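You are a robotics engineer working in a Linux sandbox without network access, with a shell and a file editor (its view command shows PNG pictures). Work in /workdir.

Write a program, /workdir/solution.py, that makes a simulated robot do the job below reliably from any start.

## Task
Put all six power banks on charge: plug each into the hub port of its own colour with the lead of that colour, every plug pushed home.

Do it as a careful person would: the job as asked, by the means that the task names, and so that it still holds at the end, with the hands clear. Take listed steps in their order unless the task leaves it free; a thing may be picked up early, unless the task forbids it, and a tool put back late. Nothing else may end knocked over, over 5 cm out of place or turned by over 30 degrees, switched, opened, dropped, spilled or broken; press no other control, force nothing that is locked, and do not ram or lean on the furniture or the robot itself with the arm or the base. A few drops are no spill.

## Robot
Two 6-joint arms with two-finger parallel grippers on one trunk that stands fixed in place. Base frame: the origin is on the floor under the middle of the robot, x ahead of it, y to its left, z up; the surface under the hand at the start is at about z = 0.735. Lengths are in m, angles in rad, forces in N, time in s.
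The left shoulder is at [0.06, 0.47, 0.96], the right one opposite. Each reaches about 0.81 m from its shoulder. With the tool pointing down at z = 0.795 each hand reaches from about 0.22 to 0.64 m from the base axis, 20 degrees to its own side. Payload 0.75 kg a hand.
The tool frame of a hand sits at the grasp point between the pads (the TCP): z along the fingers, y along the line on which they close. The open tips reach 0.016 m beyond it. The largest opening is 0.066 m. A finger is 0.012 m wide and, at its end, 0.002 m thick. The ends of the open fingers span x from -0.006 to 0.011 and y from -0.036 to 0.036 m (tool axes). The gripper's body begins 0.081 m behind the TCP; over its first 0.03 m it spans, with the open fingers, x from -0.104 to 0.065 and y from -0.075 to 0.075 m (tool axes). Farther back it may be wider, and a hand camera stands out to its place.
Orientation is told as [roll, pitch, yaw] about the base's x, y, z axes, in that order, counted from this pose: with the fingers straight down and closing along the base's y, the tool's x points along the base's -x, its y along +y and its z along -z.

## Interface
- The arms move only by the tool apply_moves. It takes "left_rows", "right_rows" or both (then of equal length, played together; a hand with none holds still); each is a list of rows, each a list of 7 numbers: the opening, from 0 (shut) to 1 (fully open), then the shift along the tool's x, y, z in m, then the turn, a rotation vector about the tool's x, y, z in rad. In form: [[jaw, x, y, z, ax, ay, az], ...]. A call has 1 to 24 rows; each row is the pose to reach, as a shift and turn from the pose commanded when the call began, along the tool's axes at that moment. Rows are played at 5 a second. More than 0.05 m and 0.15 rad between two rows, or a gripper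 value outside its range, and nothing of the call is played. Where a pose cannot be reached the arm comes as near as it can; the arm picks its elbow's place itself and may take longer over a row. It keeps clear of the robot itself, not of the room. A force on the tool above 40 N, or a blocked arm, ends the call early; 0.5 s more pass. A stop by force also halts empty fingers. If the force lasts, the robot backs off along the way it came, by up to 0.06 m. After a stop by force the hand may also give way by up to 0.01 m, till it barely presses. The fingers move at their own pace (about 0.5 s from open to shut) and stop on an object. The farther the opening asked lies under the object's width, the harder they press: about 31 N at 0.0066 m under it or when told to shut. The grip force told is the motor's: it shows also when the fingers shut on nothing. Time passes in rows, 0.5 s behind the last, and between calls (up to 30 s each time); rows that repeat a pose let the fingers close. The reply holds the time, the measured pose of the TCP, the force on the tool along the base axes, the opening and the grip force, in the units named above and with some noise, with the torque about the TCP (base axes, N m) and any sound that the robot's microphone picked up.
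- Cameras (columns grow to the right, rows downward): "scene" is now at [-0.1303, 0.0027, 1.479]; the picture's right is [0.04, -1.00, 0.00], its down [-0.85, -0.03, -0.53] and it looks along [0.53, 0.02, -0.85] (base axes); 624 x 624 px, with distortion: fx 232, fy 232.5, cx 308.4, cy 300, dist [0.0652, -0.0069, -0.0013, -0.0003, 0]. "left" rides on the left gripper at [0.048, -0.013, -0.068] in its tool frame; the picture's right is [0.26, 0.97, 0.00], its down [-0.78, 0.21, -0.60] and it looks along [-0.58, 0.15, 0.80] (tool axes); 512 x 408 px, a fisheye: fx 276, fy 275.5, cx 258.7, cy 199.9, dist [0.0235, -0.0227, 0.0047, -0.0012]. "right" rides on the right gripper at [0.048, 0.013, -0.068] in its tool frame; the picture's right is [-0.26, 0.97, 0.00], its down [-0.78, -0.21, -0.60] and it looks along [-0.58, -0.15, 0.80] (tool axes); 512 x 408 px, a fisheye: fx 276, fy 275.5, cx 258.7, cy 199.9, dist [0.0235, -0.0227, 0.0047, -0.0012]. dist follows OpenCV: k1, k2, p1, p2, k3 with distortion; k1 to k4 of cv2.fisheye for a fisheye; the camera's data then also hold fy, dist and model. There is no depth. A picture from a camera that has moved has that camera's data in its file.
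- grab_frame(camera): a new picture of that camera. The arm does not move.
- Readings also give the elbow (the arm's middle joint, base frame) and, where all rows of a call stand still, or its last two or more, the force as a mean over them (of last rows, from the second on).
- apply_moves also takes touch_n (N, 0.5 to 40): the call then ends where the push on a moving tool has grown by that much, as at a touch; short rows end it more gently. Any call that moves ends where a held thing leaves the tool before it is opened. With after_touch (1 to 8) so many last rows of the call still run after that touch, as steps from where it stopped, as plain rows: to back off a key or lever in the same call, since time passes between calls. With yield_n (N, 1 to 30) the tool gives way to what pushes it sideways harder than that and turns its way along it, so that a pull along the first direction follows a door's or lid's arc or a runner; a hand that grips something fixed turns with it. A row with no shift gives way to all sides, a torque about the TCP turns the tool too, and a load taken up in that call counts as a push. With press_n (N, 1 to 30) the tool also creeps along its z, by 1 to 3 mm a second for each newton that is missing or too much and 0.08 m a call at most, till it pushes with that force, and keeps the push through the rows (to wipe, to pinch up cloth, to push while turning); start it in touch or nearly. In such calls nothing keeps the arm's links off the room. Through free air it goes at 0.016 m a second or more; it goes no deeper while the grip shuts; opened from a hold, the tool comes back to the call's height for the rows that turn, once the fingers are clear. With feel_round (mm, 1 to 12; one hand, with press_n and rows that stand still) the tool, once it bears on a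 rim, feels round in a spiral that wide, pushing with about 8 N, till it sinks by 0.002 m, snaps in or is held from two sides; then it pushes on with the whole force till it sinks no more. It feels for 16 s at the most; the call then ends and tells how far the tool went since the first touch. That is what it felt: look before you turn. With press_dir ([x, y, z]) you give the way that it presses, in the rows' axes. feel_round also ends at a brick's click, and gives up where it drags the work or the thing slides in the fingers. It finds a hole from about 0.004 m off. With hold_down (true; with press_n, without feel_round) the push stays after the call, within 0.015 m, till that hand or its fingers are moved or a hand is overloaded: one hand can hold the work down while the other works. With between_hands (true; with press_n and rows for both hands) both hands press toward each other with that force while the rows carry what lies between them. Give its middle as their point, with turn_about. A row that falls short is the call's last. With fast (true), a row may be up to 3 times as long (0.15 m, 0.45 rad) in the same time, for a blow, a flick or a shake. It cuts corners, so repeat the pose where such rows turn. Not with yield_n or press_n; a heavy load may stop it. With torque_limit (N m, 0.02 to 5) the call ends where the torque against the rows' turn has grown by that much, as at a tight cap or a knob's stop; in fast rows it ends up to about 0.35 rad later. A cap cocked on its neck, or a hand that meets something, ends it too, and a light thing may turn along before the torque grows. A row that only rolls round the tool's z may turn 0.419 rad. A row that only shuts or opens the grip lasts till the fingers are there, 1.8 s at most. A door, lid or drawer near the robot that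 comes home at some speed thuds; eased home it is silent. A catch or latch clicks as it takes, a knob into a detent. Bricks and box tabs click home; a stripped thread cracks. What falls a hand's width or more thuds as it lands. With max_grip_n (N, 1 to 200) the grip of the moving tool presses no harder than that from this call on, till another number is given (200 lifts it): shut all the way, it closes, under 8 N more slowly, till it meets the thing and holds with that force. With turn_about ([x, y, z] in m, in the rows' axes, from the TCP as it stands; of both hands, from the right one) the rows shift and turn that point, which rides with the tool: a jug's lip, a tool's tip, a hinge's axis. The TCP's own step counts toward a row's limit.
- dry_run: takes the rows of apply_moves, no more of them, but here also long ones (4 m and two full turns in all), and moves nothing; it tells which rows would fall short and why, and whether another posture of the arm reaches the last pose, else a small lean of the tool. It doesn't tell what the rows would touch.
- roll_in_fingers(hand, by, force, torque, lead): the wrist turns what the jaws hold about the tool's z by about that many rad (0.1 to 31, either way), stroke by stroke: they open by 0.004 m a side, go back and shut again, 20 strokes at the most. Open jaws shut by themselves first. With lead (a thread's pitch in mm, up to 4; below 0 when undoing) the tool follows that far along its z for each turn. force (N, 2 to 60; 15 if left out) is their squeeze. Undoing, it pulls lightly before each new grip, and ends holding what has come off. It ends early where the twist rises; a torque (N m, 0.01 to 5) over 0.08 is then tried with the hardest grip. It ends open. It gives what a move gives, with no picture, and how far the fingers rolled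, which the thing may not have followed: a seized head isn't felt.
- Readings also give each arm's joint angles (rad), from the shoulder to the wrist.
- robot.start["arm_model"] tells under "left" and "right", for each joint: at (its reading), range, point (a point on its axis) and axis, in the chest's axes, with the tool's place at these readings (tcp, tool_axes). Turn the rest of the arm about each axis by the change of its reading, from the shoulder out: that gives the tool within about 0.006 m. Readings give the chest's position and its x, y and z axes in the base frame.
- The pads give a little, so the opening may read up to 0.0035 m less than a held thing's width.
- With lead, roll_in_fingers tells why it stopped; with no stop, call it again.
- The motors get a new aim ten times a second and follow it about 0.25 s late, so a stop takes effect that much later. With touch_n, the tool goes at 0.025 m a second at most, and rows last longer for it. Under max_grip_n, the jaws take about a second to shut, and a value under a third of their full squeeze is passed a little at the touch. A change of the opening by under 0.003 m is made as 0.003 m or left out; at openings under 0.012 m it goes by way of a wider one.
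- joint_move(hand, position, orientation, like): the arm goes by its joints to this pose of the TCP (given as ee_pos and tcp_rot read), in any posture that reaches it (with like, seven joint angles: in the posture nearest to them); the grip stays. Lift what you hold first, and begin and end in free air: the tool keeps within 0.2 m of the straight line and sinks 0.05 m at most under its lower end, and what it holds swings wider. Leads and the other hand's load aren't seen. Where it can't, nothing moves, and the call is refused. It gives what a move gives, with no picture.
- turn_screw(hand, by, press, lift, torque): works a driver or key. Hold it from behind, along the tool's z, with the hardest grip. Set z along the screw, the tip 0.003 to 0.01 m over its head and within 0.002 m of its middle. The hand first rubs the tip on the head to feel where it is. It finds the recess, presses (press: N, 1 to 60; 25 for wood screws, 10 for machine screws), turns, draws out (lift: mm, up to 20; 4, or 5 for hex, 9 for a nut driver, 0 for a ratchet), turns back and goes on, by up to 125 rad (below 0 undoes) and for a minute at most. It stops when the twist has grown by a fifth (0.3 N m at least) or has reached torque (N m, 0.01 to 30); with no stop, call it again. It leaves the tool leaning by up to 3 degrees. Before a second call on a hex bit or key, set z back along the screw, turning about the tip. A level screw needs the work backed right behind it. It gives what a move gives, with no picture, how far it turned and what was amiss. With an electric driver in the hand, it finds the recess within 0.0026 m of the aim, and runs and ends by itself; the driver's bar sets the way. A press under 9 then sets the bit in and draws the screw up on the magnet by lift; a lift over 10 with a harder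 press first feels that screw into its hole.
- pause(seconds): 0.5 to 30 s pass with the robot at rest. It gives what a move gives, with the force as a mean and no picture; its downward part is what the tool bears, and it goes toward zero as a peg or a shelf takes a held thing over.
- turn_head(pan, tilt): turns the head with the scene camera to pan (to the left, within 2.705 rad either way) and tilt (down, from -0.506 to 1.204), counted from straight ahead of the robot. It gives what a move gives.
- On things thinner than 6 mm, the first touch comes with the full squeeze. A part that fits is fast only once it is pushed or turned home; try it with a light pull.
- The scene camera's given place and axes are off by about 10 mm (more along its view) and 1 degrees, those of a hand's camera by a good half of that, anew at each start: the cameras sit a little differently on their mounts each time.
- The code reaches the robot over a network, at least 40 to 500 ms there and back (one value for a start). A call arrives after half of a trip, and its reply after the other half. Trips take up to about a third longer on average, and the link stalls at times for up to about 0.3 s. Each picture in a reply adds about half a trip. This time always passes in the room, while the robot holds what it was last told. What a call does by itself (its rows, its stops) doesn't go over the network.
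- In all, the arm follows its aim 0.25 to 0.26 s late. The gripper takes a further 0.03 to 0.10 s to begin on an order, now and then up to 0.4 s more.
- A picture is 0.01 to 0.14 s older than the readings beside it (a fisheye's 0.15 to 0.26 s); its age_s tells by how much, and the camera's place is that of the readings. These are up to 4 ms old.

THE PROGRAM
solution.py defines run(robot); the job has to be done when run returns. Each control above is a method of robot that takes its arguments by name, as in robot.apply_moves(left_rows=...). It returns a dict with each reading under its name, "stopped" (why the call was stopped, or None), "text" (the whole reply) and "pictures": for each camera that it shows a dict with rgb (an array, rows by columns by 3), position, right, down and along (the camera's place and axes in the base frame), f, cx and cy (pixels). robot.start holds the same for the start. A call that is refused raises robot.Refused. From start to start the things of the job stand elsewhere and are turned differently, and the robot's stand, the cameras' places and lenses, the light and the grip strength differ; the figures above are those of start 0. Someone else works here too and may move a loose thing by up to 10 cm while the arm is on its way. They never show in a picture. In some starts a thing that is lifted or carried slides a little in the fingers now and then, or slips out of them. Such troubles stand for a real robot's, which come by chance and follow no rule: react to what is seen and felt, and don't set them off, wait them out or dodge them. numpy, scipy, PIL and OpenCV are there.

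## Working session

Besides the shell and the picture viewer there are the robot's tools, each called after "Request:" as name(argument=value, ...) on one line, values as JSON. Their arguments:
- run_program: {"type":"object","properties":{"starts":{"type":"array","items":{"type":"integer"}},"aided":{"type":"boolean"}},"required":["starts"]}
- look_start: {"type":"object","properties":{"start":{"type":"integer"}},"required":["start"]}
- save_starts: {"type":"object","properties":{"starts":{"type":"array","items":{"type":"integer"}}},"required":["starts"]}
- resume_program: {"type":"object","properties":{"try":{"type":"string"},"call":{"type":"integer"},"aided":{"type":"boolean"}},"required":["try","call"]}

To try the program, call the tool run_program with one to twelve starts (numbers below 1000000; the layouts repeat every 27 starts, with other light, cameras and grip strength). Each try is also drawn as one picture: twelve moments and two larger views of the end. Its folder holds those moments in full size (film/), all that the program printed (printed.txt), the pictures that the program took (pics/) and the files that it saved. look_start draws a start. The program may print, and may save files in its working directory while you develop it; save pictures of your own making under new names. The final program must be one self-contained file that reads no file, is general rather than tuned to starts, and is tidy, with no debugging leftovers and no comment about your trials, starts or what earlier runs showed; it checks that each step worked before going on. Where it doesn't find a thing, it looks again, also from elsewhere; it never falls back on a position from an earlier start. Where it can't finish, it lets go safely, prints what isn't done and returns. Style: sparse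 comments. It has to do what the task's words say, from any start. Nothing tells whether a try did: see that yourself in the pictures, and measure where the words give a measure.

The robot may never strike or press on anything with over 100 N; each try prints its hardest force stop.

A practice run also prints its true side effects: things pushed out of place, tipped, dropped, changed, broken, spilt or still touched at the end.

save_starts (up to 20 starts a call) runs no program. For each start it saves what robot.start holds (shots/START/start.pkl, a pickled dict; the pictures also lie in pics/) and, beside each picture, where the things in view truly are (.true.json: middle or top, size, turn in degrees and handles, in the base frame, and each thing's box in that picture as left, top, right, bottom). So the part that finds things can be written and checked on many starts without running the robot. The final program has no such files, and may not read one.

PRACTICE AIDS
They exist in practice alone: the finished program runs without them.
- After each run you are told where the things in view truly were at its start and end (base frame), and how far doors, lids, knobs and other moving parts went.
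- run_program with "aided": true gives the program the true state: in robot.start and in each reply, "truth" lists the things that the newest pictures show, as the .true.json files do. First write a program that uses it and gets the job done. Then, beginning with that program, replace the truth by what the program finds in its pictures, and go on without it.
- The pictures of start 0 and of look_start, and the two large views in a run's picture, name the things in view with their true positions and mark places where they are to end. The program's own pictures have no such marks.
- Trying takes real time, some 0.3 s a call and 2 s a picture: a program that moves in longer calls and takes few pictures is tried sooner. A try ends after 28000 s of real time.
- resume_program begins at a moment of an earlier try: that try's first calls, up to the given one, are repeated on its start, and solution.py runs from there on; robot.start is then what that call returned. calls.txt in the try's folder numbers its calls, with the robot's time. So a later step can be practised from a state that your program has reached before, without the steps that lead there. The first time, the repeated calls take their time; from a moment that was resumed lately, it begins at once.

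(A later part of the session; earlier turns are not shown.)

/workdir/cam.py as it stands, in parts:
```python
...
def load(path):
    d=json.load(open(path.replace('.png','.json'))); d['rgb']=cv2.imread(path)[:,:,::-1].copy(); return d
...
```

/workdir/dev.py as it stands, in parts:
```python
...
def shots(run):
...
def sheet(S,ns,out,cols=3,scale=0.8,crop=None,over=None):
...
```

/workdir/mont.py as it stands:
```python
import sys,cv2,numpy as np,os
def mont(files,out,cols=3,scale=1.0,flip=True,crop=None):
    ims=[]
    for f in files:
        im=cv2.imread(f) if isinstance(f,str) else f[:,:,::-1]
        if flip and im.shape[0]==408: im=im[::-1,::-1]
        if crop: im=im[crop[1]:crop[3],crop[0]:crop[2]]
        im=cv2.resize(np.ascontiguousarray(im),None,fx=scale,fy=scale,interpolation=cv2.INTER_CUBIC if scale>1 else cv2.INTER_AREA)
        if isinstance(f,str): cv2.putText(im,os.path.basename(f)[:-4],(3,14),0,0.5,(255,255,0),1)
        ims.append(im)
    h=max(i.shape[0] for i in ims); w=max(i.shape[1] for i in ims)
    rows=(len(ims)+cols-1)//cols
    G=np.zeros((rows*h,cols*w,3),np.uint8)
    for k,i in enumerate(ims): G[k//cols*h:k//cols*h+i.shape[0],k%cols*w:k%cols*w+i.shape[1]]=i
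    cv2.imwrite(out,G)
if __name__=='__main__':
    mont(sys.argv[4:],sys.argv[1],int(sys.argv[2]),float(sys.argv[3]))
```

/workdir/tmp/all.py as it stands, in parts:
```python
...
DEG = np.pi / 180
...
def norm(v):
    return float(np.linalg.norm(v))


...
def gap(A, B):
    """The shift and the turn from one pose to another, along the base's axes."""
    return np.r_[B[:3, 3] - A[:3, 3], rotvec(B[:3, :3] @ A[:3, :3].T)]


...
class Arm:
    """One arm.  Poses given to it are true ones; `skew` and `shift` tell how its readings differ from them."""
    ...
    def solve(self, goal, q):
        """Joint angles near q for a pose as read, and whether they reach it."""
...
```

```bash
cd /workdir; python3 summ.py 024 -q | cut -c1-260; ls runs/024_start0; grep -n -i "blocked" -B12 runs/024_start0/printed.txt | head -60 | cut -c1-260
```

```text
== 024_start0
[110] wW c0.00 r 0.45: m.85 n.83 o.76 al2 push<18.0,6.5> SHORT ['stops so far: 1', 'stopped in row 4 (right hand): the arm was  !! [128] the right hand was stopped
[147] wW c0.00 r 0.45: m.89 n.72 o.74 al2 push<18.0,6.4> SHORT ['stops so far: 2', 'stopped in row 4 (right hand): the arm was  !! [164] the right hand was stopped
[185] wW c0.00 r 0.45: m.88 n.81 o.71 al2 push<9.5,3.4> al5 push<16.0,7.3> SHORT ['stops so far: 3', 'stopped in row 4 (right hand): the arm was  !! [219] the right hand was stopped
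[240] wW c0.00 r 0.45: m.90 n.76 o.75 SLID SLID SLID al7 push<16.0,15.3> !! [307] could not make out the port
[316] wW c0.12 r 0.25: m.46 !! [318] the wide white plug is not where it was
[322] wW c0.12 r 0.25: m.41 !! [324] the wide white plug is not where it was
 seat(42,0.72,1.9)[381] TUG wW right 9 !! [383] the white cord is not where it was
 seat(37,0.70,1.7) !! [399] could not follow the white cord
 seat(43,0.75,1.6)[411] TUG wW right 9 !! [413] the white cord is not where it was
 seat(39,0.74,1.7)[427] TUG wW left 3 SHORT ['stops so far: 4, the hardest at 40 N', 'stopped in row 1 (left !! [430] the left hand was stopped
 seat(39,0.74,1.6)[451] TUG wW right 3 !! [454] the white cord is not where it was
 seat(39,0.74,1.8)[469] TUG wW right 10 !! [471] the white cord is not where it was
 seat(39,0.74,1.4)[485] TUG wW right 3 !! [487] the white cord is not where it was
 seat(38,0.72,2.)[501] TUG wW right 8 shift 1 width 1.4 STEP wW
[557] rW c0.13 l 0.25: m.98 n.96 o.88 SLID al3 push<16.0,8.6>* seat(63,1.00,0.) HOME rW
[847] wW c0.46 r 0.25: m.80 n.74 o.73 SLID al3 push<20.0,20.8>* seat(48,0.74,-0.6) HOME wW
 seat(65,1.00,-0.7) seat(51,1.00,-0.7) seat(46,0.98,-0.8) seat(51,1.00,0.2) seat(46,1.00,0.5) seat(50,0.98,-0.6) seat(48,1.00,-0.1) seat(50,1.00,-1.2) seat(46,0.98,0.1) seat(48,0.92,-0.6) seat(56,0.85,-1.) seat(54,0.96,-1.8) CHECKED 12 913
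RESULT 12 home; tries 26 missing
== 024_start1
[89] TUG wN right 3 shift -3 width 2.3 STEP wN
[101] wN c0.07 r 0.35: m.91 n.90 o.77 SLID al2 push<22.0,3.6> al5 push<9.5,1.7> al3 push<14.0,7.7>* seat(46,0.87,1.) HOME wN
[263] bW c0.87 r 0.0 RELAY: m1 n.95 o1 STEP bW
[428] gN c1.32 l 0.25 RELAY: m1 n.90 o.95 STEP gN
[445] gN c0.50 r 0.65: m.83 n.72 o.56 SLID al9 !! [479] could not line up the narrow green plug
[494] gN c0.13 r 0.65: m.98 n.98 o.93 SLID SLID al3 push<14.0,9.4>* seat(42,0.98,1.3) HOME gN
 seat(64,1.00,-0.3) seat(50,1.00,0.2) seat(52,1.00,-0.1) seat(45,0.94,0.3) seat(62,1.00,0.2) seat(50,0.98,0.3) seat(51,1.00,0.1) seat(51,1.00,-0.4) seat(65,1.00,-0.3) seat(50,0.98,-0.3) seat(43,0.78,-1.5) seat(53,0.95,-1.5) CHECKED 12 673
RESULT 12 home; tries 16 missing
== 024_start2
[43] yN c0.48 l 0.35 RELAY: m.98 n.88 o.82 STEP yN
[148] wW c1.04 r 0.0: m.85 n.84 o.84 SLID SLID al5 push<14.0,8.4>* seat(62,0.93,-0.3) HOME wW
[194] wN c0.57 r 0.12: m.82 n.81 o.87 al3 push<9.5,2.1> al3 push<14.0,7.8>* seat(37,0.64,0.3) HOME wN
[383] bN c0.51 r 0.12: m.87 n.90 SHORT ['stops so far: 1, the hardest at 40 N', 'stopped in row 1 (righ !! [392] the right hand was stopped
 seat(63,1.00,0.4)[403] bN c0.60 r 0.12: m.86 n.86 o.84 al3 push<20.0,7.2>* seat(53,1.00,-1.5) HOME bN
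[439] pW c0.40 r 0.45: m.97 n.84 o.74 SLID al3 push<14.0,8.9>* seat(59,1.00,-0.5) HOME pW
[481] pN c1.37 r 0.35 T RELAY: m.87 n.86 SHORT ['stops so far: 2, the hardest at 53 N', 'stopped in row 1 (righ !! [489] the right hand was stopped
 seat(62,1.00,-0.6)[499] pN c1.37 r 0.35 T RELAY: m.90 n.86 SHORT ['stops so far: 3, the hardest at 56 N', 'stopped in row 1 (righ !! [508] the right hand was stopped
 seat(63,1.00,-0.6) !! [526] found no grip on the pink cord
 seat(64,1.00,-0.6)[538] TUG pN right 3 SHORT ['stops so far: 4, the hardest at 56 N', 'stopped in row 1 (righ !! [540] the right hand was stopped
 seat(63,1.00,-0.6)[561] TUG pN right 29 shift -3 width 1.7 SHORT ['stops so far: 4, the hardest at 56 N', "stopped in row 6 (righ !! [564] the right hand was stopped
 seat(64,1.00,-0.5)[584] TUG pN right 3 SHORT ['stops so far: 5, the hardest at 56 N', 'stopped in row 1 (righ !! [586] the right hand was stopped
 seat(63,1.00,-0.6)[607] TUG pN right 29 shift -3 width 1.7 SHORT ['stops so far: 5, the hardest at 56 N', "stopped in row 6 (righ !! [610] the right hand was stopped
 seat(64,1.00,-0.5)[631] TUG pN right 3 SHORT ['stops so far: 6, the hardest at 58 N', 'stopped in row 1 (righ !! [633] the right hand was stopped
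 seat(62,0.97,-0.6)[654] TUG pN right 6 SHORT ['stops so far: 7, the hardest at 58 N', 'stopped in row 1 (righ !! [656] the right hand was stopped
 seat(64,1.00,-0.5)[677] TUG pN right 5 SHORT ['stops so far: 8, the hardest at 61 N', 'stopped in row 1 (righ !! [679] the right hand was stopped
 seat(63,1.00,-0.5)[701] TUG pN right 11 SHORT ['stops so far: 9, the hardest at 61 N', 'stopped in row 1 (righ !! [703] the right hand was stopped
 seat(64,1.00,-0.6)[723] TUG pN right 3 SHORT ['stops so far: 10, the hardest at 61 N', 'stopped in row 1 (rig !! [725] the right hand was stopped
 seat(63,1.00,-0.5)[745] TUG pN right 3 SHORT ['stops so far: 11, the hardest at 61 N', 'stopped in row 1 (rig !! [747] the right hand was stopped
RESULT 9 home; tries 24 missing gW gN pN
== 024_start3
[40] wW c0.00 r 0.45: m.50 !! [42] the wide white plug is not where it was
[46] wW c0.00 r 0.45: m.55 !! [48] the wide white plug is not where it was
 seat(33,0.62,-0.3)[98] TUG wW right 3 !! [100] the white cord is not where it was
 seat(40,0.74,-0.6) !! [114] found no grip on the white cord
 seat(37,0.69,-0.6)[126] TUG wW right 3 !! [128] the white cord is not where it was
 seat(37,0.70,-0.3) !! [142] found no grip on the white cord
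 seat(40,0.74,-0.6)[154] TUG wW right 12 !! [156] the white cord is not where it was
 seat(46,0.87,-0.6) !! [170] found no grip on the white cord
 seat(42,0.78,-0.5)[182] TUG wW right 3 !! [184] the white cord is not where it was
 seat(38,0.72,-0.1) !! [281] found no grip on the white cord
 seat(37,0.70,-0.3)[293] TUG wW right 11 !! [295] the white cord is not where it was
 seat(40,0.75,-0.3) !! [309] found no grip on the white cord
 seat(43,0.81,-0.3)[321] TUG wW right 14 !! [323] the white cord is not where it was
 seat(36,0.68,-0.2) !! [337] found no grip on the white cord
[412] bW c0.20 r 0.25: m1 n.95 o.87 al7 push<9.5,1.3> al7 push<18.0,9.1>* seat(61,0.94,0.6) HOME bW
[563] gW c0.03 r 0.55: m.95 n.86 o.74 al3 push<9.5,0.5> al3 push<9.5,1.2> al2 push<9.5,1.7> al2 push<16.0,9.2>* seat(51,0.86,0.5) HOME gW
[638] pW c0.64 r 0.0: m.99 n.89 o.97 SLID al2 !! [660] could not make out the port
RESULT 9 home; tries 24 missing pW pN wW
== 024_start4
[112] wW c1.43 r 0.55 RELAY: m.87 n.78 o.76 STEP wW
[130] wW c0.03 r 0.45: m.63 n.59 o.58 SHORT ['stopped in row 17 (right hand): the held thing left the tool;  !! [139] the right hand was stopped
[147] wW c0.06 r 0.45: m.58 n.59 o.64 SLID SLID SLID SLID SLID SLID al9 SHORT ["right hand out of reach, approached as far as the arm can: row !! [177] the right hand was stopped
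 seat(11,0.16,-5.2) seat(8,0.11,-6.5) seat(12,0.17,-6.9) seat(9,0.13,-7.9)[194] wW c0.24 r 0.25: m.62 n.48 !! [198] lost sight of the wide white plug
[202] wW c0.24 r 0.25: m.80 n.73 o.75 al2 push<9.5,2.8> al2 push<9.5,3.> SLID al7 push<16.0,10.1>* seat(64,0.90,-0.) HOME wW
 seat(65,1.00,-0.2) seat(51,1.00,-0.5) seat(62,0.97,0.1) seat(51,1.00,0.1) seat(49,0.91,-1.2) seat(49,0.96,-0.1) seat(50,1.00,0.) seat(49,0.98,-0.5) seat(64,1.00,0.) seat(50,0.98,0.2) seat(46,0.81,-0.5) seat(57,1.00,-0.6) CHECKED 12 635
RESULT 12 home; tries 16 missing
== 024_start5
[52] wW c0.22 r 0.25: m.91 n.85 o.76 SLID al3 push<14.0,8.1>* seat(52,0.74,-0.6) HOME wW
[92] wN c0.00 r 0.45: m.92 n.85 o.79 SLID al4 push<18.0,12.6> !! [161] could not make out the port
 seat(16,0.29,-3.4) seat(12,0.21,-2.6) seat(17,0.32,-1.2) seat(11,0.20,-3.3) !! [190] could not follow the white cord
 seat(57,0.81,-0.5) !! [210] could not follow the white cord
 seat(51,0.73,-0.5) !! [230] could not follow the white cord
 seat(49,0.70,-0.5) !! [250] could not follow the white cord
 seat(54,0.77,-0.5) !! [270] could not follow the white cord
 seat(53,0.76,-0.5) !! [290] could not follow the white cord
 seat(57,0.81,-0.5) !! [310] could not follow the white cord
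 seat(56,0.80,-0.5) !! [330] could not follow the white cord
 seat(55,0.79,-0.5) !! [350] could not follow the white cord
 seat(53,0.76,-0.5) !! [370] could not follow the white cord
 seat(51,0.73,-0.5) !! [390] could not follow the white cord
 seat(54,0.77,-0.5) !! [410] could not follow the white cord
 seat(56,0.80,-0.6) !! [430] could not follow the white cord
[433] yN c1.14 l 0.0 RELAY: m.95 n.94 o.87 STEP yN
RESULT 1 home; tries 16 missing rW rN yW yN gW gN bW bN pW pN wN
== 024_start6
[47] yN c0.21 l 0.65: m1 n.98 o.91 SLID al3 push<18.0,8.1>* seat(34,0.76,0.4) HOME yN
[122] wW c0.30 r 0.25: m.52 !! [124] the wide white plug is not where it was
[128] wW c0.30 r 0.25: m.93 n.79 o.77 SLID al8 push<9.5,0.2> al3 push<9.5,0.> SLID SLID al7 push<14.0,8.1>* seat(62,0.89,-0.3) HOME wW
[207] wN c0.00 r 0.45: m.89 n.86 o.69 al4 push<9.5,2.7> SLID al2 push<9.5,2.5> SLID al2 push<22.0,0.9>* seat(45,0.87,-2.) seat(45,0.87,-1.3) HOME wN
[411] bN c0.03 r 0.55: m.91 n.70 o.78 SLID al4 push<16.0,8.3>* seat(47,1.00,0.8) HOME bN
[490] gW c0.65 l 0.45: m.42 !! [492] the wide green plug is not where it was
 seat(48,0.98,0.6)[500] gW c0.58 l 0.45: m.80 n.68 o.23 al4 push<16.0,9.5>* seat(42,0.88,1.1) HOME gW
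[540] pW c0.03 r 0.35: m1 n.95 o.82 al2 push<20.0,5.9> SHORT ['heard: snap', 'stops so far: 1', 'stopped in row 4 (right hand !! [560] the right hand was stopped
 seat(64,1.00,-1.6) seat(50,1.00,0.2) seat(56,1.00,-0.) seat(46,0.94,0.7) seat(46,1.00,0.2) seat(47,0.96,-0.3) seat(45,1.00,0.1) seat(51,1.00,-1.3) seat(40,0.98,-0.5) seat(49,0.96,-0.5) seat(41,0.87,-0.7) seat(7,0.12,-3.3) seat(7,0.12,-2.7) seat(6,0.11,-2.1) s
 !! [704] could not follow the white cord
 seat(43,0.88,-0.5) !! [724] could not follow the white cord
 seat(45,0.90,-0.5) !! [744] could not follow the white cord
 seat(42,0.86,-0.6) !! [764] could not follow the white cord
 seat(45,0.88,-0.4) !! [784] could not follow the white cord
 seat(44,0.90,-0.5) !! [804] could not follow the white cord
 seat(45,0.92,-0.6) !! [824] could not follow the white cord
 seat(45,0.88,-0.5) !! [844] could not follow the white cord
 seat(43,0.84,-0.5) !! [864] could not follow the white cord
 seat(44,0.86,-0.5) !! [884] could not follow the white cord
 seat(43,0.90,-0.8) !! [904] could not follow the white cord
RESULT 11 home; tries 26 missing wN
== 024_start7
[44] wW c0.35 r 0.12: m.86 n.82 o.80 SLID al5 push<9.5,2.7> !! [75] could not make out the port
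[120] wN c0.00 r 0.45: m.97 n.89 o.84 al4 push<20.0,19.3> !! [156] could not make out the port
[165] wN c0.00 r 0.45: m.90 n.91 o.84 al4 push<18.0,17.5> !! [201] could not make out the port
[225] TUG wN right 26 !! [227] the white cord is not where it was
 seat(57,0.83,-0.5)[241] TUG wN right 8 shift -1 width 0.0 !! [243] missed the white cord
 seat(62,0.94,-0.5)[270] TUG wN right 7 shift -4 width 0.0 !! [272] missed the white cord
 seat(67,0.96,-0.5)[299] TUG wN right 7 shift -4 width 0.0 !! [301] missed the white cord
 seat(63,0.95,-0.5)[327] TUG wN right 7 shift -4 width 0.0 !! [329] missed the white cord
 seat(63,0.95,-0.5)[356] TUG wN right 7 !! [359] the white cord is not where it was
[365] yN c0.86 l 0.0 RELAY: m1 n1 o1 STEP yN
 seat(63,0.95,-0.5)[473] TUG wN right 6 SHORT ["right hand out of reach, approached as far as the arm can: row !! [473] the right hand was stopped
 seat(67,0.96,-0.5)[498] TUG wN right 7 SHORT ["right hand out of reach, approached as far as the arm can: row !! [498] the right hand was stopped
 seat(67,0.96,-0.5)[522] TUG wN right 6 !! [525] the white cord is not where it was
 seat(67,0.96,-0.5)[547] TUG wN right 11 shift -5 width 0.0 !! [549] missed the white cord
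 seat(66,0.94,-0.5)[576] TUG wN right 6 SHORT ["right hand out of reach, approached as far as the arm can: row !! [576] the right hand was stopped
RESULT 3 home; tries 18 missing rW rN gW gN bW bN pW pN wN
calls.txt
film
film.png
pics
plays.pkl
printed.txt
shots.pkl
solution.py
85-[124]  down  p 46 0.75 s 47 0.89 hold [-20.3  -0.   23.6] 25.4 tip [-20.9  -0.5  -0.1] [ 0.2 -1.1  0. ]
86-[126]  al0   p 56 0.92 s 51 0.91 hold [-20.2  -0.1  23.9] 26.0 tip [-3.4 -0.2 -0.4] [ 0.2  0.5 -0.3]
87-[128]  al1   p 54 0.89 s 42 0.89 hold [-20.2  -0.1  24. ] 26.3 tip [-0.6  0.8 -0.4] [-0.1  0.2 -0.5]
88-   push 1.5 [ 0.6 -0.3 -0.2] F [-4.  -5.4  2.9]
89-   push 4.0 [ 1.7 -0.3 -0.1] F [-5.6 -3.5  3. ]
90-   push 7.0 [ 2.7 -0.7 -0.1] F [-9.1 -5.3  2.6]
91-   push 9.5 [ 4.2 -0.9 -0. ] F [-12.6  -7.3   4.4]
92-   push 9.5 [ 4.6 -0.8 -0.1] F [-14.1 -11.7   4.2]
93-   push 12.0 [ 5.  -1.  -0.2] F [-15.1  -7.1   6.7]
94-   push 14.0 [ 5.8 -1.1 -1.5] F [-15.7  -5.    6.7]
95-   push 16.0 [ 6.2 -1.2 -2.8] F [-17.7  -5.2   8.2]
96-   push 18.0 [ 6.5 -1.4 -3.3] F [-20.7  -7.    7.5]
97:   SHORT ['stops so far: 1', 'stopped in row 4 (right hand): the arm was blocked; the commanded pose is now the measured one']
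--
109-[162]  al0   p 56 0.97 s 48 0.89 hold [-19.7   0.1  24.5] 26.7 tip [-6.8 -1.9 -0.9] [-0.5  0.1 -0.1]
110-[164]  al1   p 51 0.86 s 49 0.91 hold [-19.6   0.1  24.5] 27.0 tip [-0.5  0.1 -0.4] [ 0.2  0.7 -0.3]
111-   push 1.5 [ 0.9  0.9 -0. ] F [ -5.3 -10.2   3.8] stops so far: 1
112-   push 4.0 [ 1.2  0.9 -0. ] F [-7.1 -5.6  3.1] stops so far: 1
113-   push 7.0 [ 2.7  0.  -0.1] F [-9.4 -8.1  2.2] stops so far: 1
114-   push 7.0 [ 2.9  0.  -0.1] F [-11.1 -10.3   3. ] stops so far: 1
115-   push 9.5 [ 4.3  0.2 -0.4] F [-14.6 -13.2   5.4] stops so far: 1
116-   push 9.5 [ 4.4  0.2 -0.4] F [-14.4 -12.5   5. ] stops so far: 1
117-   push 12.0 [ 5.3  0.3 -0.5] F [-13.   -1.2   5.3] stops so far: 1
118-   push 14.0 [ 5.7  0.3 -1.6] F [-16.2  -5.8   6.9] stops so far: 1
119-   push 16.0 [ 6.1  0.2 -2.8] F [-17.1  -3.    8.2] stops so far: 1
120-   push 18.0 [ 6.4 -0.  -3.4] F [-18.   -1.2   7.6] stops so far: 1
121:   SHORT ['stops so far: 2', 'stopped in row 4 (right hand): the arm was blocked; the commanded pose is now the measured one']
--
143-[217]  al3   p 50 0.85 s 48 0.91 hold [-19.7   0.2  24.1] 26.1 tip [-1.5  3.4  3.4] [0.3 0.2 0.4]
144-[219]  al4   p 54 0.92 s 47 0.90 hold [-19.9   0.   24.3] 25.9 tip [-0.9 -1.   0.1] [-0.2 -0.4  0.1]
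145-   push 1.5 [1.3 0.7 0.1] F [ -6.4 -10.    1.5] stops so far: 2
146-   push 1.5 [ 1.8  1.6 -0. ] F [ -7.2 -10.4   3.2] stops so far: 2
147-   push 4.0 [2.1 1.1 0.2] F [-8.9 -7.3  2.9] stops so far: 2
148-   push 7.0 [2.9 1.4 0.1] F [-12.6  -9.    3.4] stops so far: 2
149-   push 9.5 [ 4.4  1.2 -0. ] F [-15.2 -11.9   3.4] stops so far: 2
150-   push 9.5 [ 4.8  1.3 -0.1] F [-17.2 -13.9   5.8] stops so far: 2
151-   push 12.0 [5.1 1.4 0.2] F [-15.4  -3.    6.6] stops so far: 2
152-   push 14.0 [ 5.5  1.4 -0.2] F [-16.8  -1.8   7.5] stops so far: 2
153-   push 16.0 [ 7.1  0.7 -2.3] F [-20.3  -9.1   8.4] stops so far: 2
154-   push 16.0 [ 7.3  0.6 -2.4] F [-21.   -8.2   8.1] stops so far: 2
155:   SHORT ['stops so far: 3', 'stopped in row 4 (right hand): the arm was blocked; the commanded pose is now the measured one']
```

```bash
cd /workdir; cat > an13.py <<'E'
from dev import *
for f in sorted(glob.glob('runs/024_*')):
    P=pickle.load(open(f+'/plays.pkl','rb'))
    for i,p in enumerate(P):
        if any('blocked' in t for t in p['text']):
            for k in (i-2,i-1,i):
                q=P[k]; g=gap(q['read'],q['last'][-1])
                print(f[5:],q['n'],q['hand'],'gap mm',g[:3]*1e3,'%.1f'%(norm(g[:3])*1e3),'rot deg',g[3:]/DEG,'%.1f'%(norm(g[3:])/DEG),'F',q['force'])
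            print()
E
python3 an13.py; python3 - <<'E'
import pickle,glob,numpy as np
from dev import *
big=[]
for f in sorted(glob.glob('runs/02[34]_*')):
    P=pickle.load(open(f+'/plays.pkl','rb'))
    for q in P:
        g=gap(q['read'],q['last'][-1])
        if not any('stopped' in t or 'out of reach' in t for t in q['text']): big.append((norm(g[:3])*1e3,norm(g[3:])/DEG,f[5:],q['n']))
print(sorted(big)[-8:]); print(sorted(big,key=lambda b:b[1])[-8:])
E
```

```text
024_start0 136 right gap mm [ 46.82  -38.137  -5.162] 60.6 rot deg [-1.212 -0.756 -4.928] 5.1 F [-18.3   -2.64   8.13]
024_start0 137 right gap mm [ 52.872 -42.565  -3.748] 68.0 rot deg [-1.126 -1.138 -5.777] 6.0 F [-21.54  -4.04   7.43]
024_start0 138 right gap mm [ 59.669 -48.152  -2.734] 76.7 rot deg [-1.154 -1.261 -6.243] 6.5 F [-22.4   -2.61   5.84]

024_start0 173 right gap mm [ 50.195 -33.366   6.269] 60.6 rot deg [-0.165 -1.757 -5.008] 5.3 F [-17.36  -0.56   8.14]
024_start0 174 right gap mm [ 56.275 -37.848   7.807] 68.3 rot deg [-0.272 -1.988 -5.443] 5.8 F [-18.06   1.32   7.5 ]
024_start0 175 right gap mm [ 63.023 -43.308   9.048] 77.0 rot deg [-0.166 -2.209 -5.952] 6.4 F [-25.48  -6.7    7.46]

024_start0 228 right gap mm [ 53.951 -36.258   7.21 ] 65.4 rot deg [ 0.016 -1.827 -5.634] 5.9 F [-21.4   -6.24   8.23]
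024_start0 229 right gap mm [ 55.306 -36.598   7.325] 66.7 rot deg [ 0.01  -1.829 -5.637] 5.9 F [-22.    -5.2    7.94]
024_start0 230 right gap mm [ 61.723 -42.283   8.071] 75.3 rot deg [-0.087 -2.005 -6.012] 6.3 F [-20.71   0.51   8.01]

024_start6 570 right gap mm [ 46.769 -42.022   3.689] 63.0 rot deg [-0.527 -1.731 -4.808] 5.1 F [-24.53  -4.83   5.67]
024_start6 571 right gap mm [ 51.742 -46.652   4.883] 69.8 rot deg [-0.248 -2.125 -5.348] 5.8 F [-28.78  -8.36   5.51]
024_start6 572 right gap mm [ 52.738 -51.155   5.986] 73.7 rot deg [-0.628 -2.176 -5.637] 6.1 F [-25.57  -0.06   6.86]

[(71.87521495471532, 5.79247018753525, '024_start2', 138), (72.11222785954104, 5.8885162617155675, '024_start1', 563), (72.80531858619989, 5.98944946425895, '024_start3', 551), (74.13310001606764, 5.7875956229598415, '024_start6', 479), (76.13352104297614, 6.769113727452552, '024_start7', 409), (76.82114015946368, 6.808421026972172, '024_start2', 139), (77.05694254181934, 6.39507780455786, '024_start2', 280), (77.99332608955802, 6.250737518600349, '024_start0', 631)]
[(64.41494476595183, 6.111351434055757, '024_start0', 880), (69.91545912350259, 6.165247250711891, '024_start0', 879), (77.99332608955802, 6.250737518600349, '024_start0', 631), (77.05694254181934, 6.39507780455786, '024_start2', 280), (63.062846354789464, 6.40690331479191, '024_start0', 277), (65.07824066016404, 6.471732683855847, '024_start0', 278), (76.13352104297614, 6.769113727452552, '024_start7', 409), (76.82114015946368, 6.808421026972172, '024_start2', 139)]
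```

View /workdir/runs/024_start7/film.png

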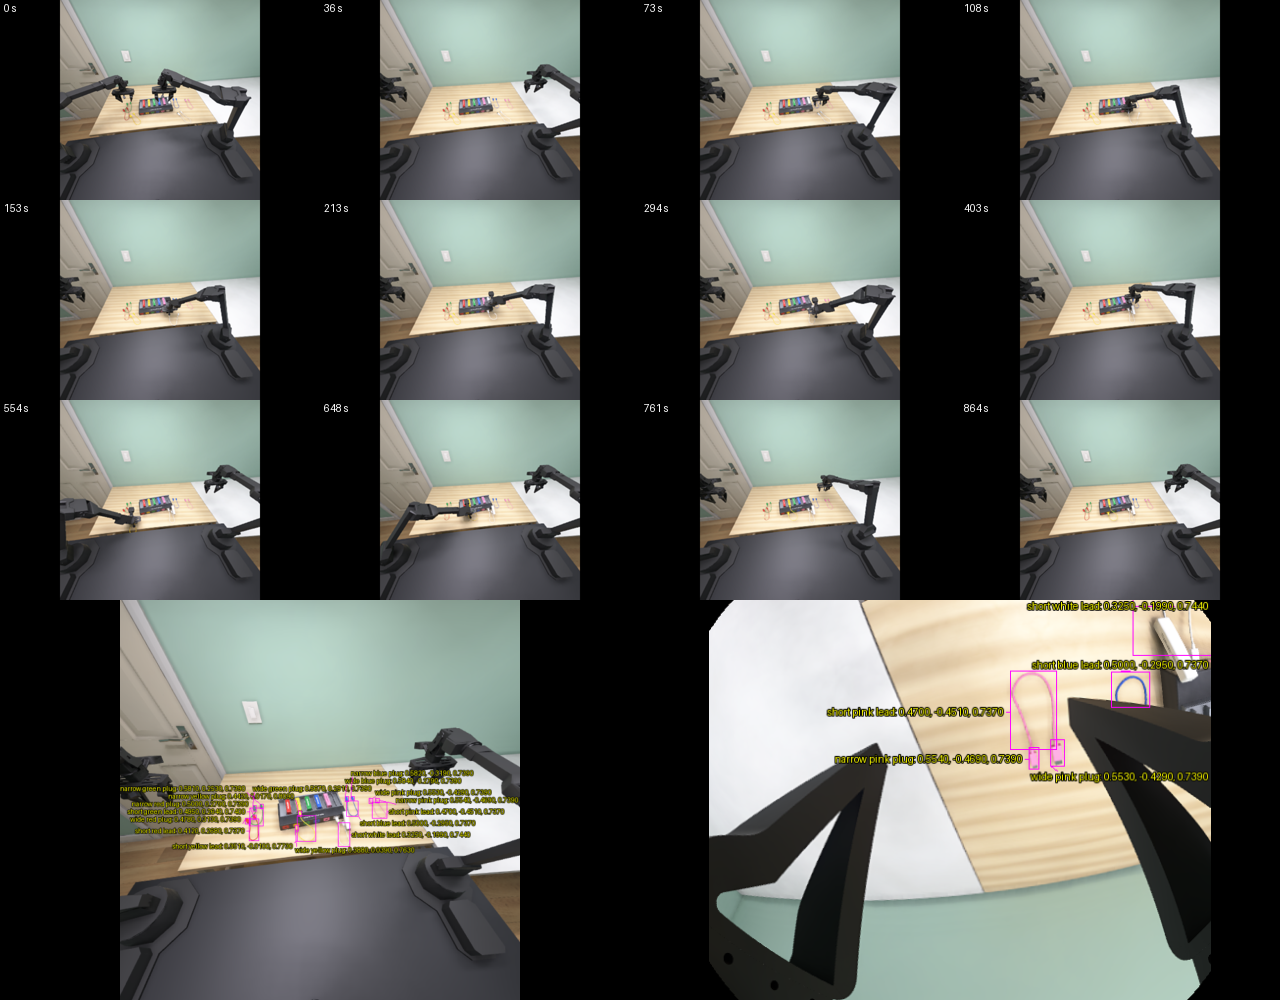

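```bash
cd /workdir; sed -n '/^\[120\]PLAN/,/^\[225\]/p' runs/024_start7/printed.txt | cut -c1-200 | head -90; python3 - <<'E'
from dev import *
S=shots('024_start7'); ns=[n for n in S if 130<=n<=205]; print([(n,S[n]['tag']) for n in ns])
sheet(S,[n for n in ns if S[n]['tag'] in('al3','end','seat','glance','mid','entry')][:9],'tmp/a.png',3,0.8)
E
```

```text
[(132, 'entry'), (134, 'down'), (136, 'al0'), (138, 'al1'), (140, 'al2'), (142, 'al3'), (156, 'end'), (165, 'glance'), (167, 'mid'), (169, 'near'), (174, 'open'), (177, 'entry'), (179, 'down'), (181, 'al0'), (183, 'al1'), (185, 'al2'), (187, 'al3'), (201, 'end')]
```

View /workdir/tmp/a.png

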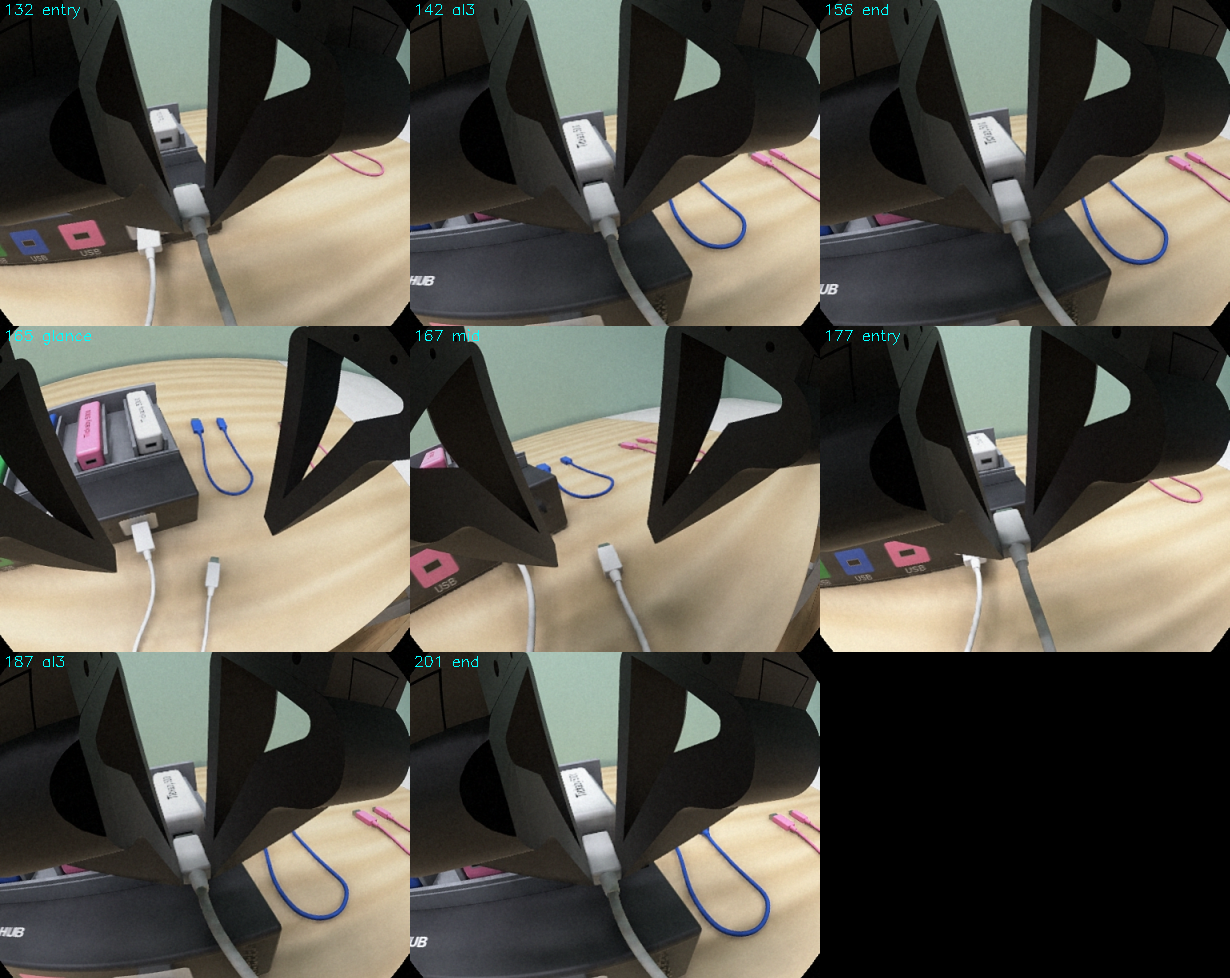

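```bash
cd /workdir; grep -n "PLAN narrow white" runs/024_start7/printed.txt | head -3; awk '/PLAN narrow white/{c++} c>=1' runs/024_start7/printed.txt | head -62 | cut -c1-180
```

```text
75:PLAN narrow white plug cost 0.00 right 0.45 False dock from [ -36.2 -239.4    4. ] [  0.    0.  -32.7]
102:PLAN narrow white plug cost 0.00 right 0.45 False dock from [ -49.3 -182.8    4. ] [  0.    0.  -27.7]
PLAN narrow white plug cost 0.00 right 0.45 False dock from [ -36.2 -239.4    4. ] [  0.    0.  -32.7]
[122] mid 0.97 59 [ 373.1 -291.2  739.6] [ -0.7   1.9 -31.3]
[124] near 0.89 50 [ 373. -291.  741.] [ -0.7   2.5 -31.4] 0.7
 down [-0.6  0.8 -0.4] [-1.   0.4  3.1]
[129] open 0.84 46 [-16.7  -0.1  23. ] [  -0.1 -152.2   -1.8] width 0.011 29.3
 carried [-2.6 -3.8  2.4] 0.011
[132]  entry p 40 0.87 s 86 0.98 hold [-17.5   0.2  23.2] 27.9 tip [-90.6  -1.2   4.3] [ 0.1  0.5 -0.6]
[134]  down  p 38 0.84 s 96 0.91 hold [-17.6   0.2  22.9] 26.7 tip [-20.6  -0.2  -0.9] [-0.2 -0.6 -0.4]
[136]  al0   p 35 0.78 s 62 0.93 hold [-17.5   0.2  23.1] 27.5 tip [-7.6 -1.1 -2.4] [-0.   1.1 -0.3]
[138]  al1   p 36 0.78 s 39 0.97 hold [-17.3   0.2  23. ] 28.0 tip [-2.   2.   0.7] [0.2 0.6 0.2]
[140]  al2   p 34 0.74 s 35 0.97 hold [-17.5   0.2  23. ] 27.4 tip [-1.   1.1  0.6] [ 0.1 -0.3  0.1]
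[142]  al3   p 34 0.74 s 36 1.00 hold [-17.6   0.2  22.3] 26.3 tip [-0.9  0.3  0.6] [-0.  -1.2  0. ]
   push 1.5 [ 0.3  0.4 -0. ] F [-10.5  -5.1   4.3]
   push 4.0 [1.  0.4 0.1] F [-12.7  -4.7   4.6]
   push 7.0 [ 1.9  0.7 -0.1] F [-14.8  -4.2   2.8]
   push 9.5 [ 2.9  0.6 -0.2] F [-18.2  -5.7   5.2]
   push 12.0 [ 3.4  0.9 -1.5] F [-21.4  -7.1   4.6]
   push 14.0 [ 3.8  0.5 -2.4] F [-21.2  -3.8   6.1]
   push 16.0 [ 4.   0.6 -2.8] F [-19.6  -1.7   6.4]
   push 18.0 [ 4.4  0.6 -3.1] F [-25.2  -5.5   4.2]
   push 20.0 [ 7.  -1.  -3.2] F [-22.2  -2.4   2.9]
   push 20.0 [ 9.8 -1.5 -3.3] F [-23.5  -3.6   2.2]
   push 20.0 [12.7 -1.6 -3.9] F [-25.6  -5.3   2.9]
   push 20.0 [19.3 -3.5 -2.8] F [-20.3  -2.8   1. ]
[156]s 14 0.56
could not make out the port; trying again
[165]   saw narrow white plug 0.99 [ 360.7 -234. ] -25
PLAN narrow white plug cost 0.00 right 0.45 False dock from [ -49.3 -182.8    4. ] [  0.    0.  -27.7]
[167] mid 0.90 54 [ 375.4 -241.9  738.7] [ -1.2   1.6 -23.1]
[169] near 0.91 52 [ 375.4 -241.6  740.5] [ -1.2   2.8 -24.1] 0.7
 down [-1.3 -0.3 -0.9] [ 4.4  6.5 -5.4]
[174] open 0.84 46 [-16.3   0.8  22.4] [  -0.4 -152.    -1.8] width 0.011 29.9
 carried [ 4.9  7.1 -4.1] 0.011
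[177]  entry p 41 0.89 s 53 0.91 hold [-17.3   0.2  22.2] 26.8 tip [-104.3    4.4    3.6] [ 0.2 -0.8 -2.7]
[179]  down  p 41 0.89 s 92 0.90 hold [-17.2   0.2  22.1] 26.6 tip [-22.9  -1.3  -0.8] [-0.5  0.5 -1.4]
[181]  al0   p 40 0.89 s 67 0.94 hold [-17.2   0.2  22.1] 26.5 tip [-8.4 -0.2 -0.8] [-0.1  0.4 -0.2]
[183]  al1   p 41 0.89 s 37 1.00 hold [-17.3   0.2  22.1] 26.7 tip [-1.6  1.   0.4] [ 0.4  0.2 -0.1]
[185]  al2   p 41 0.89 s 36 0.92 hold [-17.2   0.1  22.2] 27.0 tip [-0.5  1.8 -0.1] [ 0.1  0.5 -0. ]
[187]  al3   p 44 0.94 s 35 0.97 hold [-17.3   0.1  22. ] 26.5 tip [-0.5  0.1  0.2] [-0.1 -0.3  0.3]
   push 1.5 [0.8 0.1 0.1] F [-12.   -5.8   4.6]
   push 4.0 [1.3 0.5 0.1] F [-12.4  -3.8   4.5]
   push 7.0 [2.  0.6 0.2] F [-16.2  -4.7   4.4]
   push 9.5 [ 3.1  0.4 -0.1] F [-19.5  -6.2   5.5]
   push 12.0 [ 3.4  0.4 -0.1] F [-20.4  -5.1   5.9]
   push 14.0 [ 4.2  0.3 -1.4] F [-22.2  -4.5   6.4]
   push 16.0 [ 4.4  0.4 -1.8] F [-23.   -4.6   7.1]
   push 18.0 [ 6.6 -0.5 -2.4] F [-20.2  -2.    2.6]
   push 18.0 [ 9.1 -0.8 -2.5] F [-22.2  -3.7   3.4]
   push 18.0 [11.3 -1.3 -2.6] F [-23.   -4.2   3.7]
   push 18.0 [14.2 -1.9 -2.8] F [-22.2  -3.8   3.4]
   push 18.0 [17.5 -2.2 -3.2] F [-22.8  -4.9   3.6]
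[201]s 15 0.60
could not make out the port; trying again
[209]   saw narrow white plug 0.28 [ 407.6 -226.4] -10
[211][213][215]   saw narrow white plug 0.41 [ 337.7 -239.5] 140
[217][219][221][223][225]  cord from mate 30 [[-0.036, -0.126, 0.028], [-0.06, -0.124, 0.024], [-0.082, -0.116, 0.016], [-0.104, -0.108, 0.009], [-0.128, -0.104, 0.002], [-0.151, -
TUG narrow white plug right 26 [-147.2 -106.8   14. ] [  45.4 -174.2   -0. ] by [86.6 50.  16. ]
[227]the white cord is not where it was; trying again
[231]  seat s 189 0.83 p 57 0.83 [-0.5  0.2  0.1] [-0.2 -0.4  0.1]
[233]   saw narrow white plug 0.84 [ 414.  -208.3] 5
[235][237][239][241]  cord  21 [[-0.049, -0.15, 0.004], [-0.073, -0.154, 0.01], [-0.096, -0.15, 0.018], [-0.12, -0.146, 0.023], [-0.144, -0.142, 0.02]]
TUG narrow white plug right 8 [ -86.6 -151.5   21.7] [ 17.4 179.2   0. ] by [-100.     0.     8.3]
```

```bash
cd /workdir; awk '/PLAN narrow white/{c++} c>=1' runs/024_start5/printed.txt | head -45 | cut -c1-180; grep -n "^S \|station" runs/024_start[57]/printed.txt | cut -c1-250
```

```text
PLAN narrow white plug cost 0.00 right 0.45 False dock from [ -45.1 -251.3    4. ] [  0.    0.  -42.3]
[94] mid 0.92 59 [ 460.3 -261.2  737.3] [  0.1   1.2 -28.9]
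[96] near 0.85 50 [ 461.  -261.4  737.8] [  0.    1.9 -29.1] 0.7
 down [0.1 2.3 0.2] [-0.7  0.2  3.6]
[101] open 0.79 42 [-16.6  -1.9  23.3] [  -0.7 -153.    -1.3] width 0.0108 32.8
 carried [-4.3 -4.7  2.6] 0.0108
[104]  entry p 24 0.83 s 146 1.00 hold [-17.6  -0.1  22.3] 25.7 tip [-91.    0.3   5.3] [-0.  -0.9 -0.1]
[106]  down  p 23 0.79 s 117 0.99 hold [-17.7  -0.1  21.8] 24.5 tip [-21.5  -2.2  -2.5] [ 0.1 -0.7 -0.9]
[108]  al0   p 26 0.90 s 110 1.00 hold [-17.7  -0.1  22. ] 24.9 tip [-5.9  0.9 -1.2] [0.2 0.6 0. ]
[110]  al1   p 26 0.90 s 93 0.98 hold [-17.7  -0.1  22. ] 25.1 tip [-1.4 -0.1  1.3] [ 0.1  0.1 -0.3]
[112]  al2   p 25 0.86 s 93 0.98 hold [-17.7  -0.1  21.9] 25.1 tip [-0.2  0.2  1. ] [0.  0.2 0.1]
[114]  al3   p 24 0.83 s 96 0.99 hold [-18.   -0.1  21.6] 23.8 tip [-0.1  0.9  0.3] [ 0.  -1.1 -0.1]
   push 1.5 [ 0.6 -0.7  0. ] F [-9.7 -3.3  3.1]
   push 4.0 [ 1.5 -0.3 -0.1] F [-16.1  -5.8   2.9]
   push 7.0 [ 2.2 -0.3 -0.3] F [-17.4  -5.1   3.9]
   push 9.5 [ 2.8 -0.3 -0.3] F [-19.   -4.5   4.1]
   push 12.0 [ 3.7 -0.5 -0.8] F [-22.6  -5.    6.1]
   push 14.0 [ 4.9 -0.6 -2.5] F [-21.6  -3.5   6.2]
   push 16.0 [ 5.3 -0.5 -4.5] F [-24.3  -4.2   6.1]
   push 18.0 [ 5.6 -0.5 -4.8] F [-25.3  -3.5   5.9]
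   push 20.0 [ 6.4 -0.9 -5. ] F [-25.4  -3.3   4.5]
   push 22.0 [ 8.5 -1.9 -5.2] F [-27.5  -3.2   3.9]
   push 22.0 [10.  -2.  -5.6] F [-29.8  -4.1   2.7]
   push 22.0 [11.8 -2.2 -5.5] F [-29.6  -4.5   3.2]
   push 22.0 [13.5 -2.7 -5.7] F [-29.7  -4.4   2.3]
   push 22.0 [15.1 -3.  -5.6] F [-29.1  -4.4   1.4]
[130]  end   p 25 0.76 SLID(0.34) s 73 0.94 hold [-18.2  -0.   16.3] 10.8 tip [3.  0.4 1.5] [ -0.  -13.3  -1.7]
   push 1.5 [0.4 0.6 1.2] F [-9.7 -3.4  1.6]
   push 4.0 [0.3 0.5 1.1] F [-17.2  -5.8   1.1]
   push 7.0 [0.4 0.6 0.9] F [-15.4  -3.3   2.1]
   push 9.5 [0.5 0.5 0.7] F [-16.2  -2.6   1.4]
   push 12.0 [1.6 0.2 0.4] F [-15.5  -2.7   1.8]
   push 14.0 [ 1.8 -0.1 -0.5] F [-21.8  -4.    3.4]
   push 16.0 [ 2.1 -0.1 -0.5] F [-26.1  -4.7   4.7]
   push 18.0 [ 3.  -0.3 -0.8] F [-25.9  -4.5   5.3]
   push 20.0 [ 4.6 -1.3 -0.7] F [-24.3  -3.4   3.3]
   push 20.0 [ 8.6 -2.1 -0.8] F [-25.2  -3.9   1.7]
   push 20.0 [11.5 -2.7 -0.9] F [-25.4  -4.    1.4]
[143]  end   p 25 0.76 s 62 0.85 hold [-18.1   0.   15.9] 10.3 tip [2.8 0.5 1.9] [ -0.4 -13.4  -3.6]
   push 1.5 [0.4 0.2 0.2] F [-14.2  -5.8   1. ]
   push 4.0 [0.5 0.1 0.1] F [-16.   -5.3   1. ]
   push 7.0 [2.  0.1 0.3] F [-11.8  -1.7   2.1]
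   push 7.0 [ 2.1  0.1 -0.1] F [-18.2  -4.7   2.2]
   push 9.5 [ 2.3  0.  -0.5] F [-24.9  -6.7   1.8]
   push 12.0 [ 2.6  0.2 -0.8] F [-26.4  -6.7   5.4]
runs/024_start5/printed.txt:3:[17]station left 1.00 264 [447.3   1.8 733. ] [ 1.8 -0.  10.2] [-0.1 -0.3  0.   0.   0.   0. ]
runs/024_start5/printed.txt:4:[20]station right 1.00 207 [449.2  -3.7 736.9] [ 0.5  0.7 13. ] [ 0.   0.   0.  -0.2  0.  -0.2]
runs/024_start5/printed.txt:5:S [452.5  -2.5 735. ] [ 0.   0.  12.2] edge 0.296 [(array([ 0.5, -2.3, -2. ]), array([-1.8, -0.2,  2.1])), (array([-0.5,  2.3, -0.5]), array([-0.5, -0.7, -0.8]))]
runs/024_start7/printed.txt:3:[17]station left 1.00 216 [400.3 -46.  735. ] [0.2 0.1 2.1] [-0.1 -0.2  0.   0.   0.   0. ]
runs/024_start7/printed.txt:4:[20]station right 0.97 151 [397.4 -57.1 731.2] [-1.6  0.8  3.8] [ 0.   0.  -0.   0.1  0.1 -0.1]
runs/024_start7/printed.txt:5:S [401.9 -49.9 735. ] [0.  0.  2.5] edge 0.248 [(array([ 0.1, -3.7, -0.5]), array([-0.2, -0.1,  0.5])), (array([-0.1,  3.7, -0.1]), array([ 1.6, -0.8, -1.2]))]
```

```bash
cd /workdir; cat > an13.py <<'E'
from dev import *
class R: start=pickle.load(open('shots/0/start.pkl','rb'))
rows=[]
for f in sorted(glob.glob('runs/02[34]_*')):
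    st=int(f.split('start')[1]); R.start=pickle.load(open('shots/%d/start.pkl'%st,'rb'))
    arms={h:Arm(R,h) for h in('left','right')}
    P=pickle.load(open(f+'/plays.pkl','rb'))
    for i,p in enumerate(P):
        g=gap(p['read'],p['last'][-1])
        b=any('blocked' in t for t in p['text'])
        if b or (norm(g[:3])>0.066 and not any('stopped' in t or 'out of reach' in t for t in p['text'])):
            a=arms[p['hand']]; dq=a.solve(p['last'][-1],p['q'])[0]-p['q']
            rows.append((norm(g[:3])*1e3,b,f[5:],p['n'],dq,norm(g[3:]),any('snap' in t for t in p['text']),norm(p['read'][:3,3]-P[i-1]['read'][:3,3])*1e3))
for r in sorted(rows,key=lambda r:r[0])[-24:]: print('%.1f'%r[0],*r[1:5],'%.3f'%r[5],r[6],'%.1f'%r[7])
E
python3 an13.py
```

```text
68.0 False 024_start0 137 [-0.12   0.014 -0.005 -0.035 -0.001  0.003] 0.105 False 0.6
68.3 False 024_start0 174 [-0.119 -0.003 -0.014 -0.038  0.003 -0.002] 0.101 False 0.7
68.5 False 023_start0 620 [-0.107  0.013 -0.004 -0.042 -0.008  0.004] 0.097 False 0.6
68.7 False 024_start0 288 [-0.119 -0.005 -0.019 -0.044 -0.009 -0.015] 0.088 False 0.7
69.3 False 023_start2 414 [-0.106 -0.003 -0.015 -0.049 -0.008  0.002] 0.101 False 0.2
69.8 False 024_start6 571 [-0.122  0.003 -0.013 -0.044 -0.012  0.003] 0.101 False 0.4
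69.9 False 024_start0 879 [-0.12  -0.011 -0.017 -0.033 -0.006 -0.002] 0.108 False 4.6
70.1 False 024_start7 408 [-0.112  0.002 -0.    -0.034 -0.011  0.004] 0.102 False 0.9
70.5 False 024_start2 279 [-0.112  0.017 -0.009 -0.035  0.001 -0.002] 0.104 False 1.7
71.2 False 024_start0 630 [-0.105 -0.021 -0.009 -0.034 -0.007  0.004] 0.101 False 0.9
71.5 False 024_start1 562 [-0.111 -0.006 -0.01  -0.032 -0.001  0.004] 0.102 False 3.2
71.6 False 024_start1 218 [-0.105  0.002 -0.002 -0.036 -0.005  0.008] 0.104 True 3.7
71.9 False 024_start2 138 [-0.115  0.005 -0.002 -0.04  -0.007  0.   ] 0.101 False 0.4
72.1 False 024_start1 563 [-0.112 -0.005 -0.013 -0.025  0.002 -0.002] 0.103 True 3.0
72.8 False 024_start3 551 [-0.105 -0.005 -0.007 -0.028 -0.007  0.012] 0.105 True 3.3
73.7 True 024_start6 572 [-0.127 -0.001 -0.009 -0.048 -0.008  0.003] 0.106 True 4.2
74.1 False 024_start6 479 [-0.101 -0.019  0.012 -0.041 -0.016  0.008] 0.101 True 3.2
75.3 True 024_start0 230 [-0.133 -0.004 -0.013 -0.038 -0.002 -0.004] 0.111 False 1.1
76.1 False 024_start7 409 [-0.121  0.002 -0.003 -0.039 -0.009  0.012] 0.118 True 3.7
76.7 True 024_start0 138 [-0.136  0.011 -0.003 -0.038 -0.005 -0.003] 0.113 False 1.1
76.8 False 024_start2 139 [-0.122  0.004 -0.003 -0.044  0.     0.011] 0.119 True 4.9
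77.0 True 024_start0 175 [-0.135 -0.007 -0.011 -0.042 -0.003 -0.005] 0.111 False 0.9
77.1 False 024_start2 280 [-0.123  0.01   0.002 -0.039 -0.01   0.001] 0.112 True 3.0
78.0 False 024_start0 631 [-0.115 -0.025 -0.003 -0.037 -0.005  0.004] 0.109 True 4.2
```

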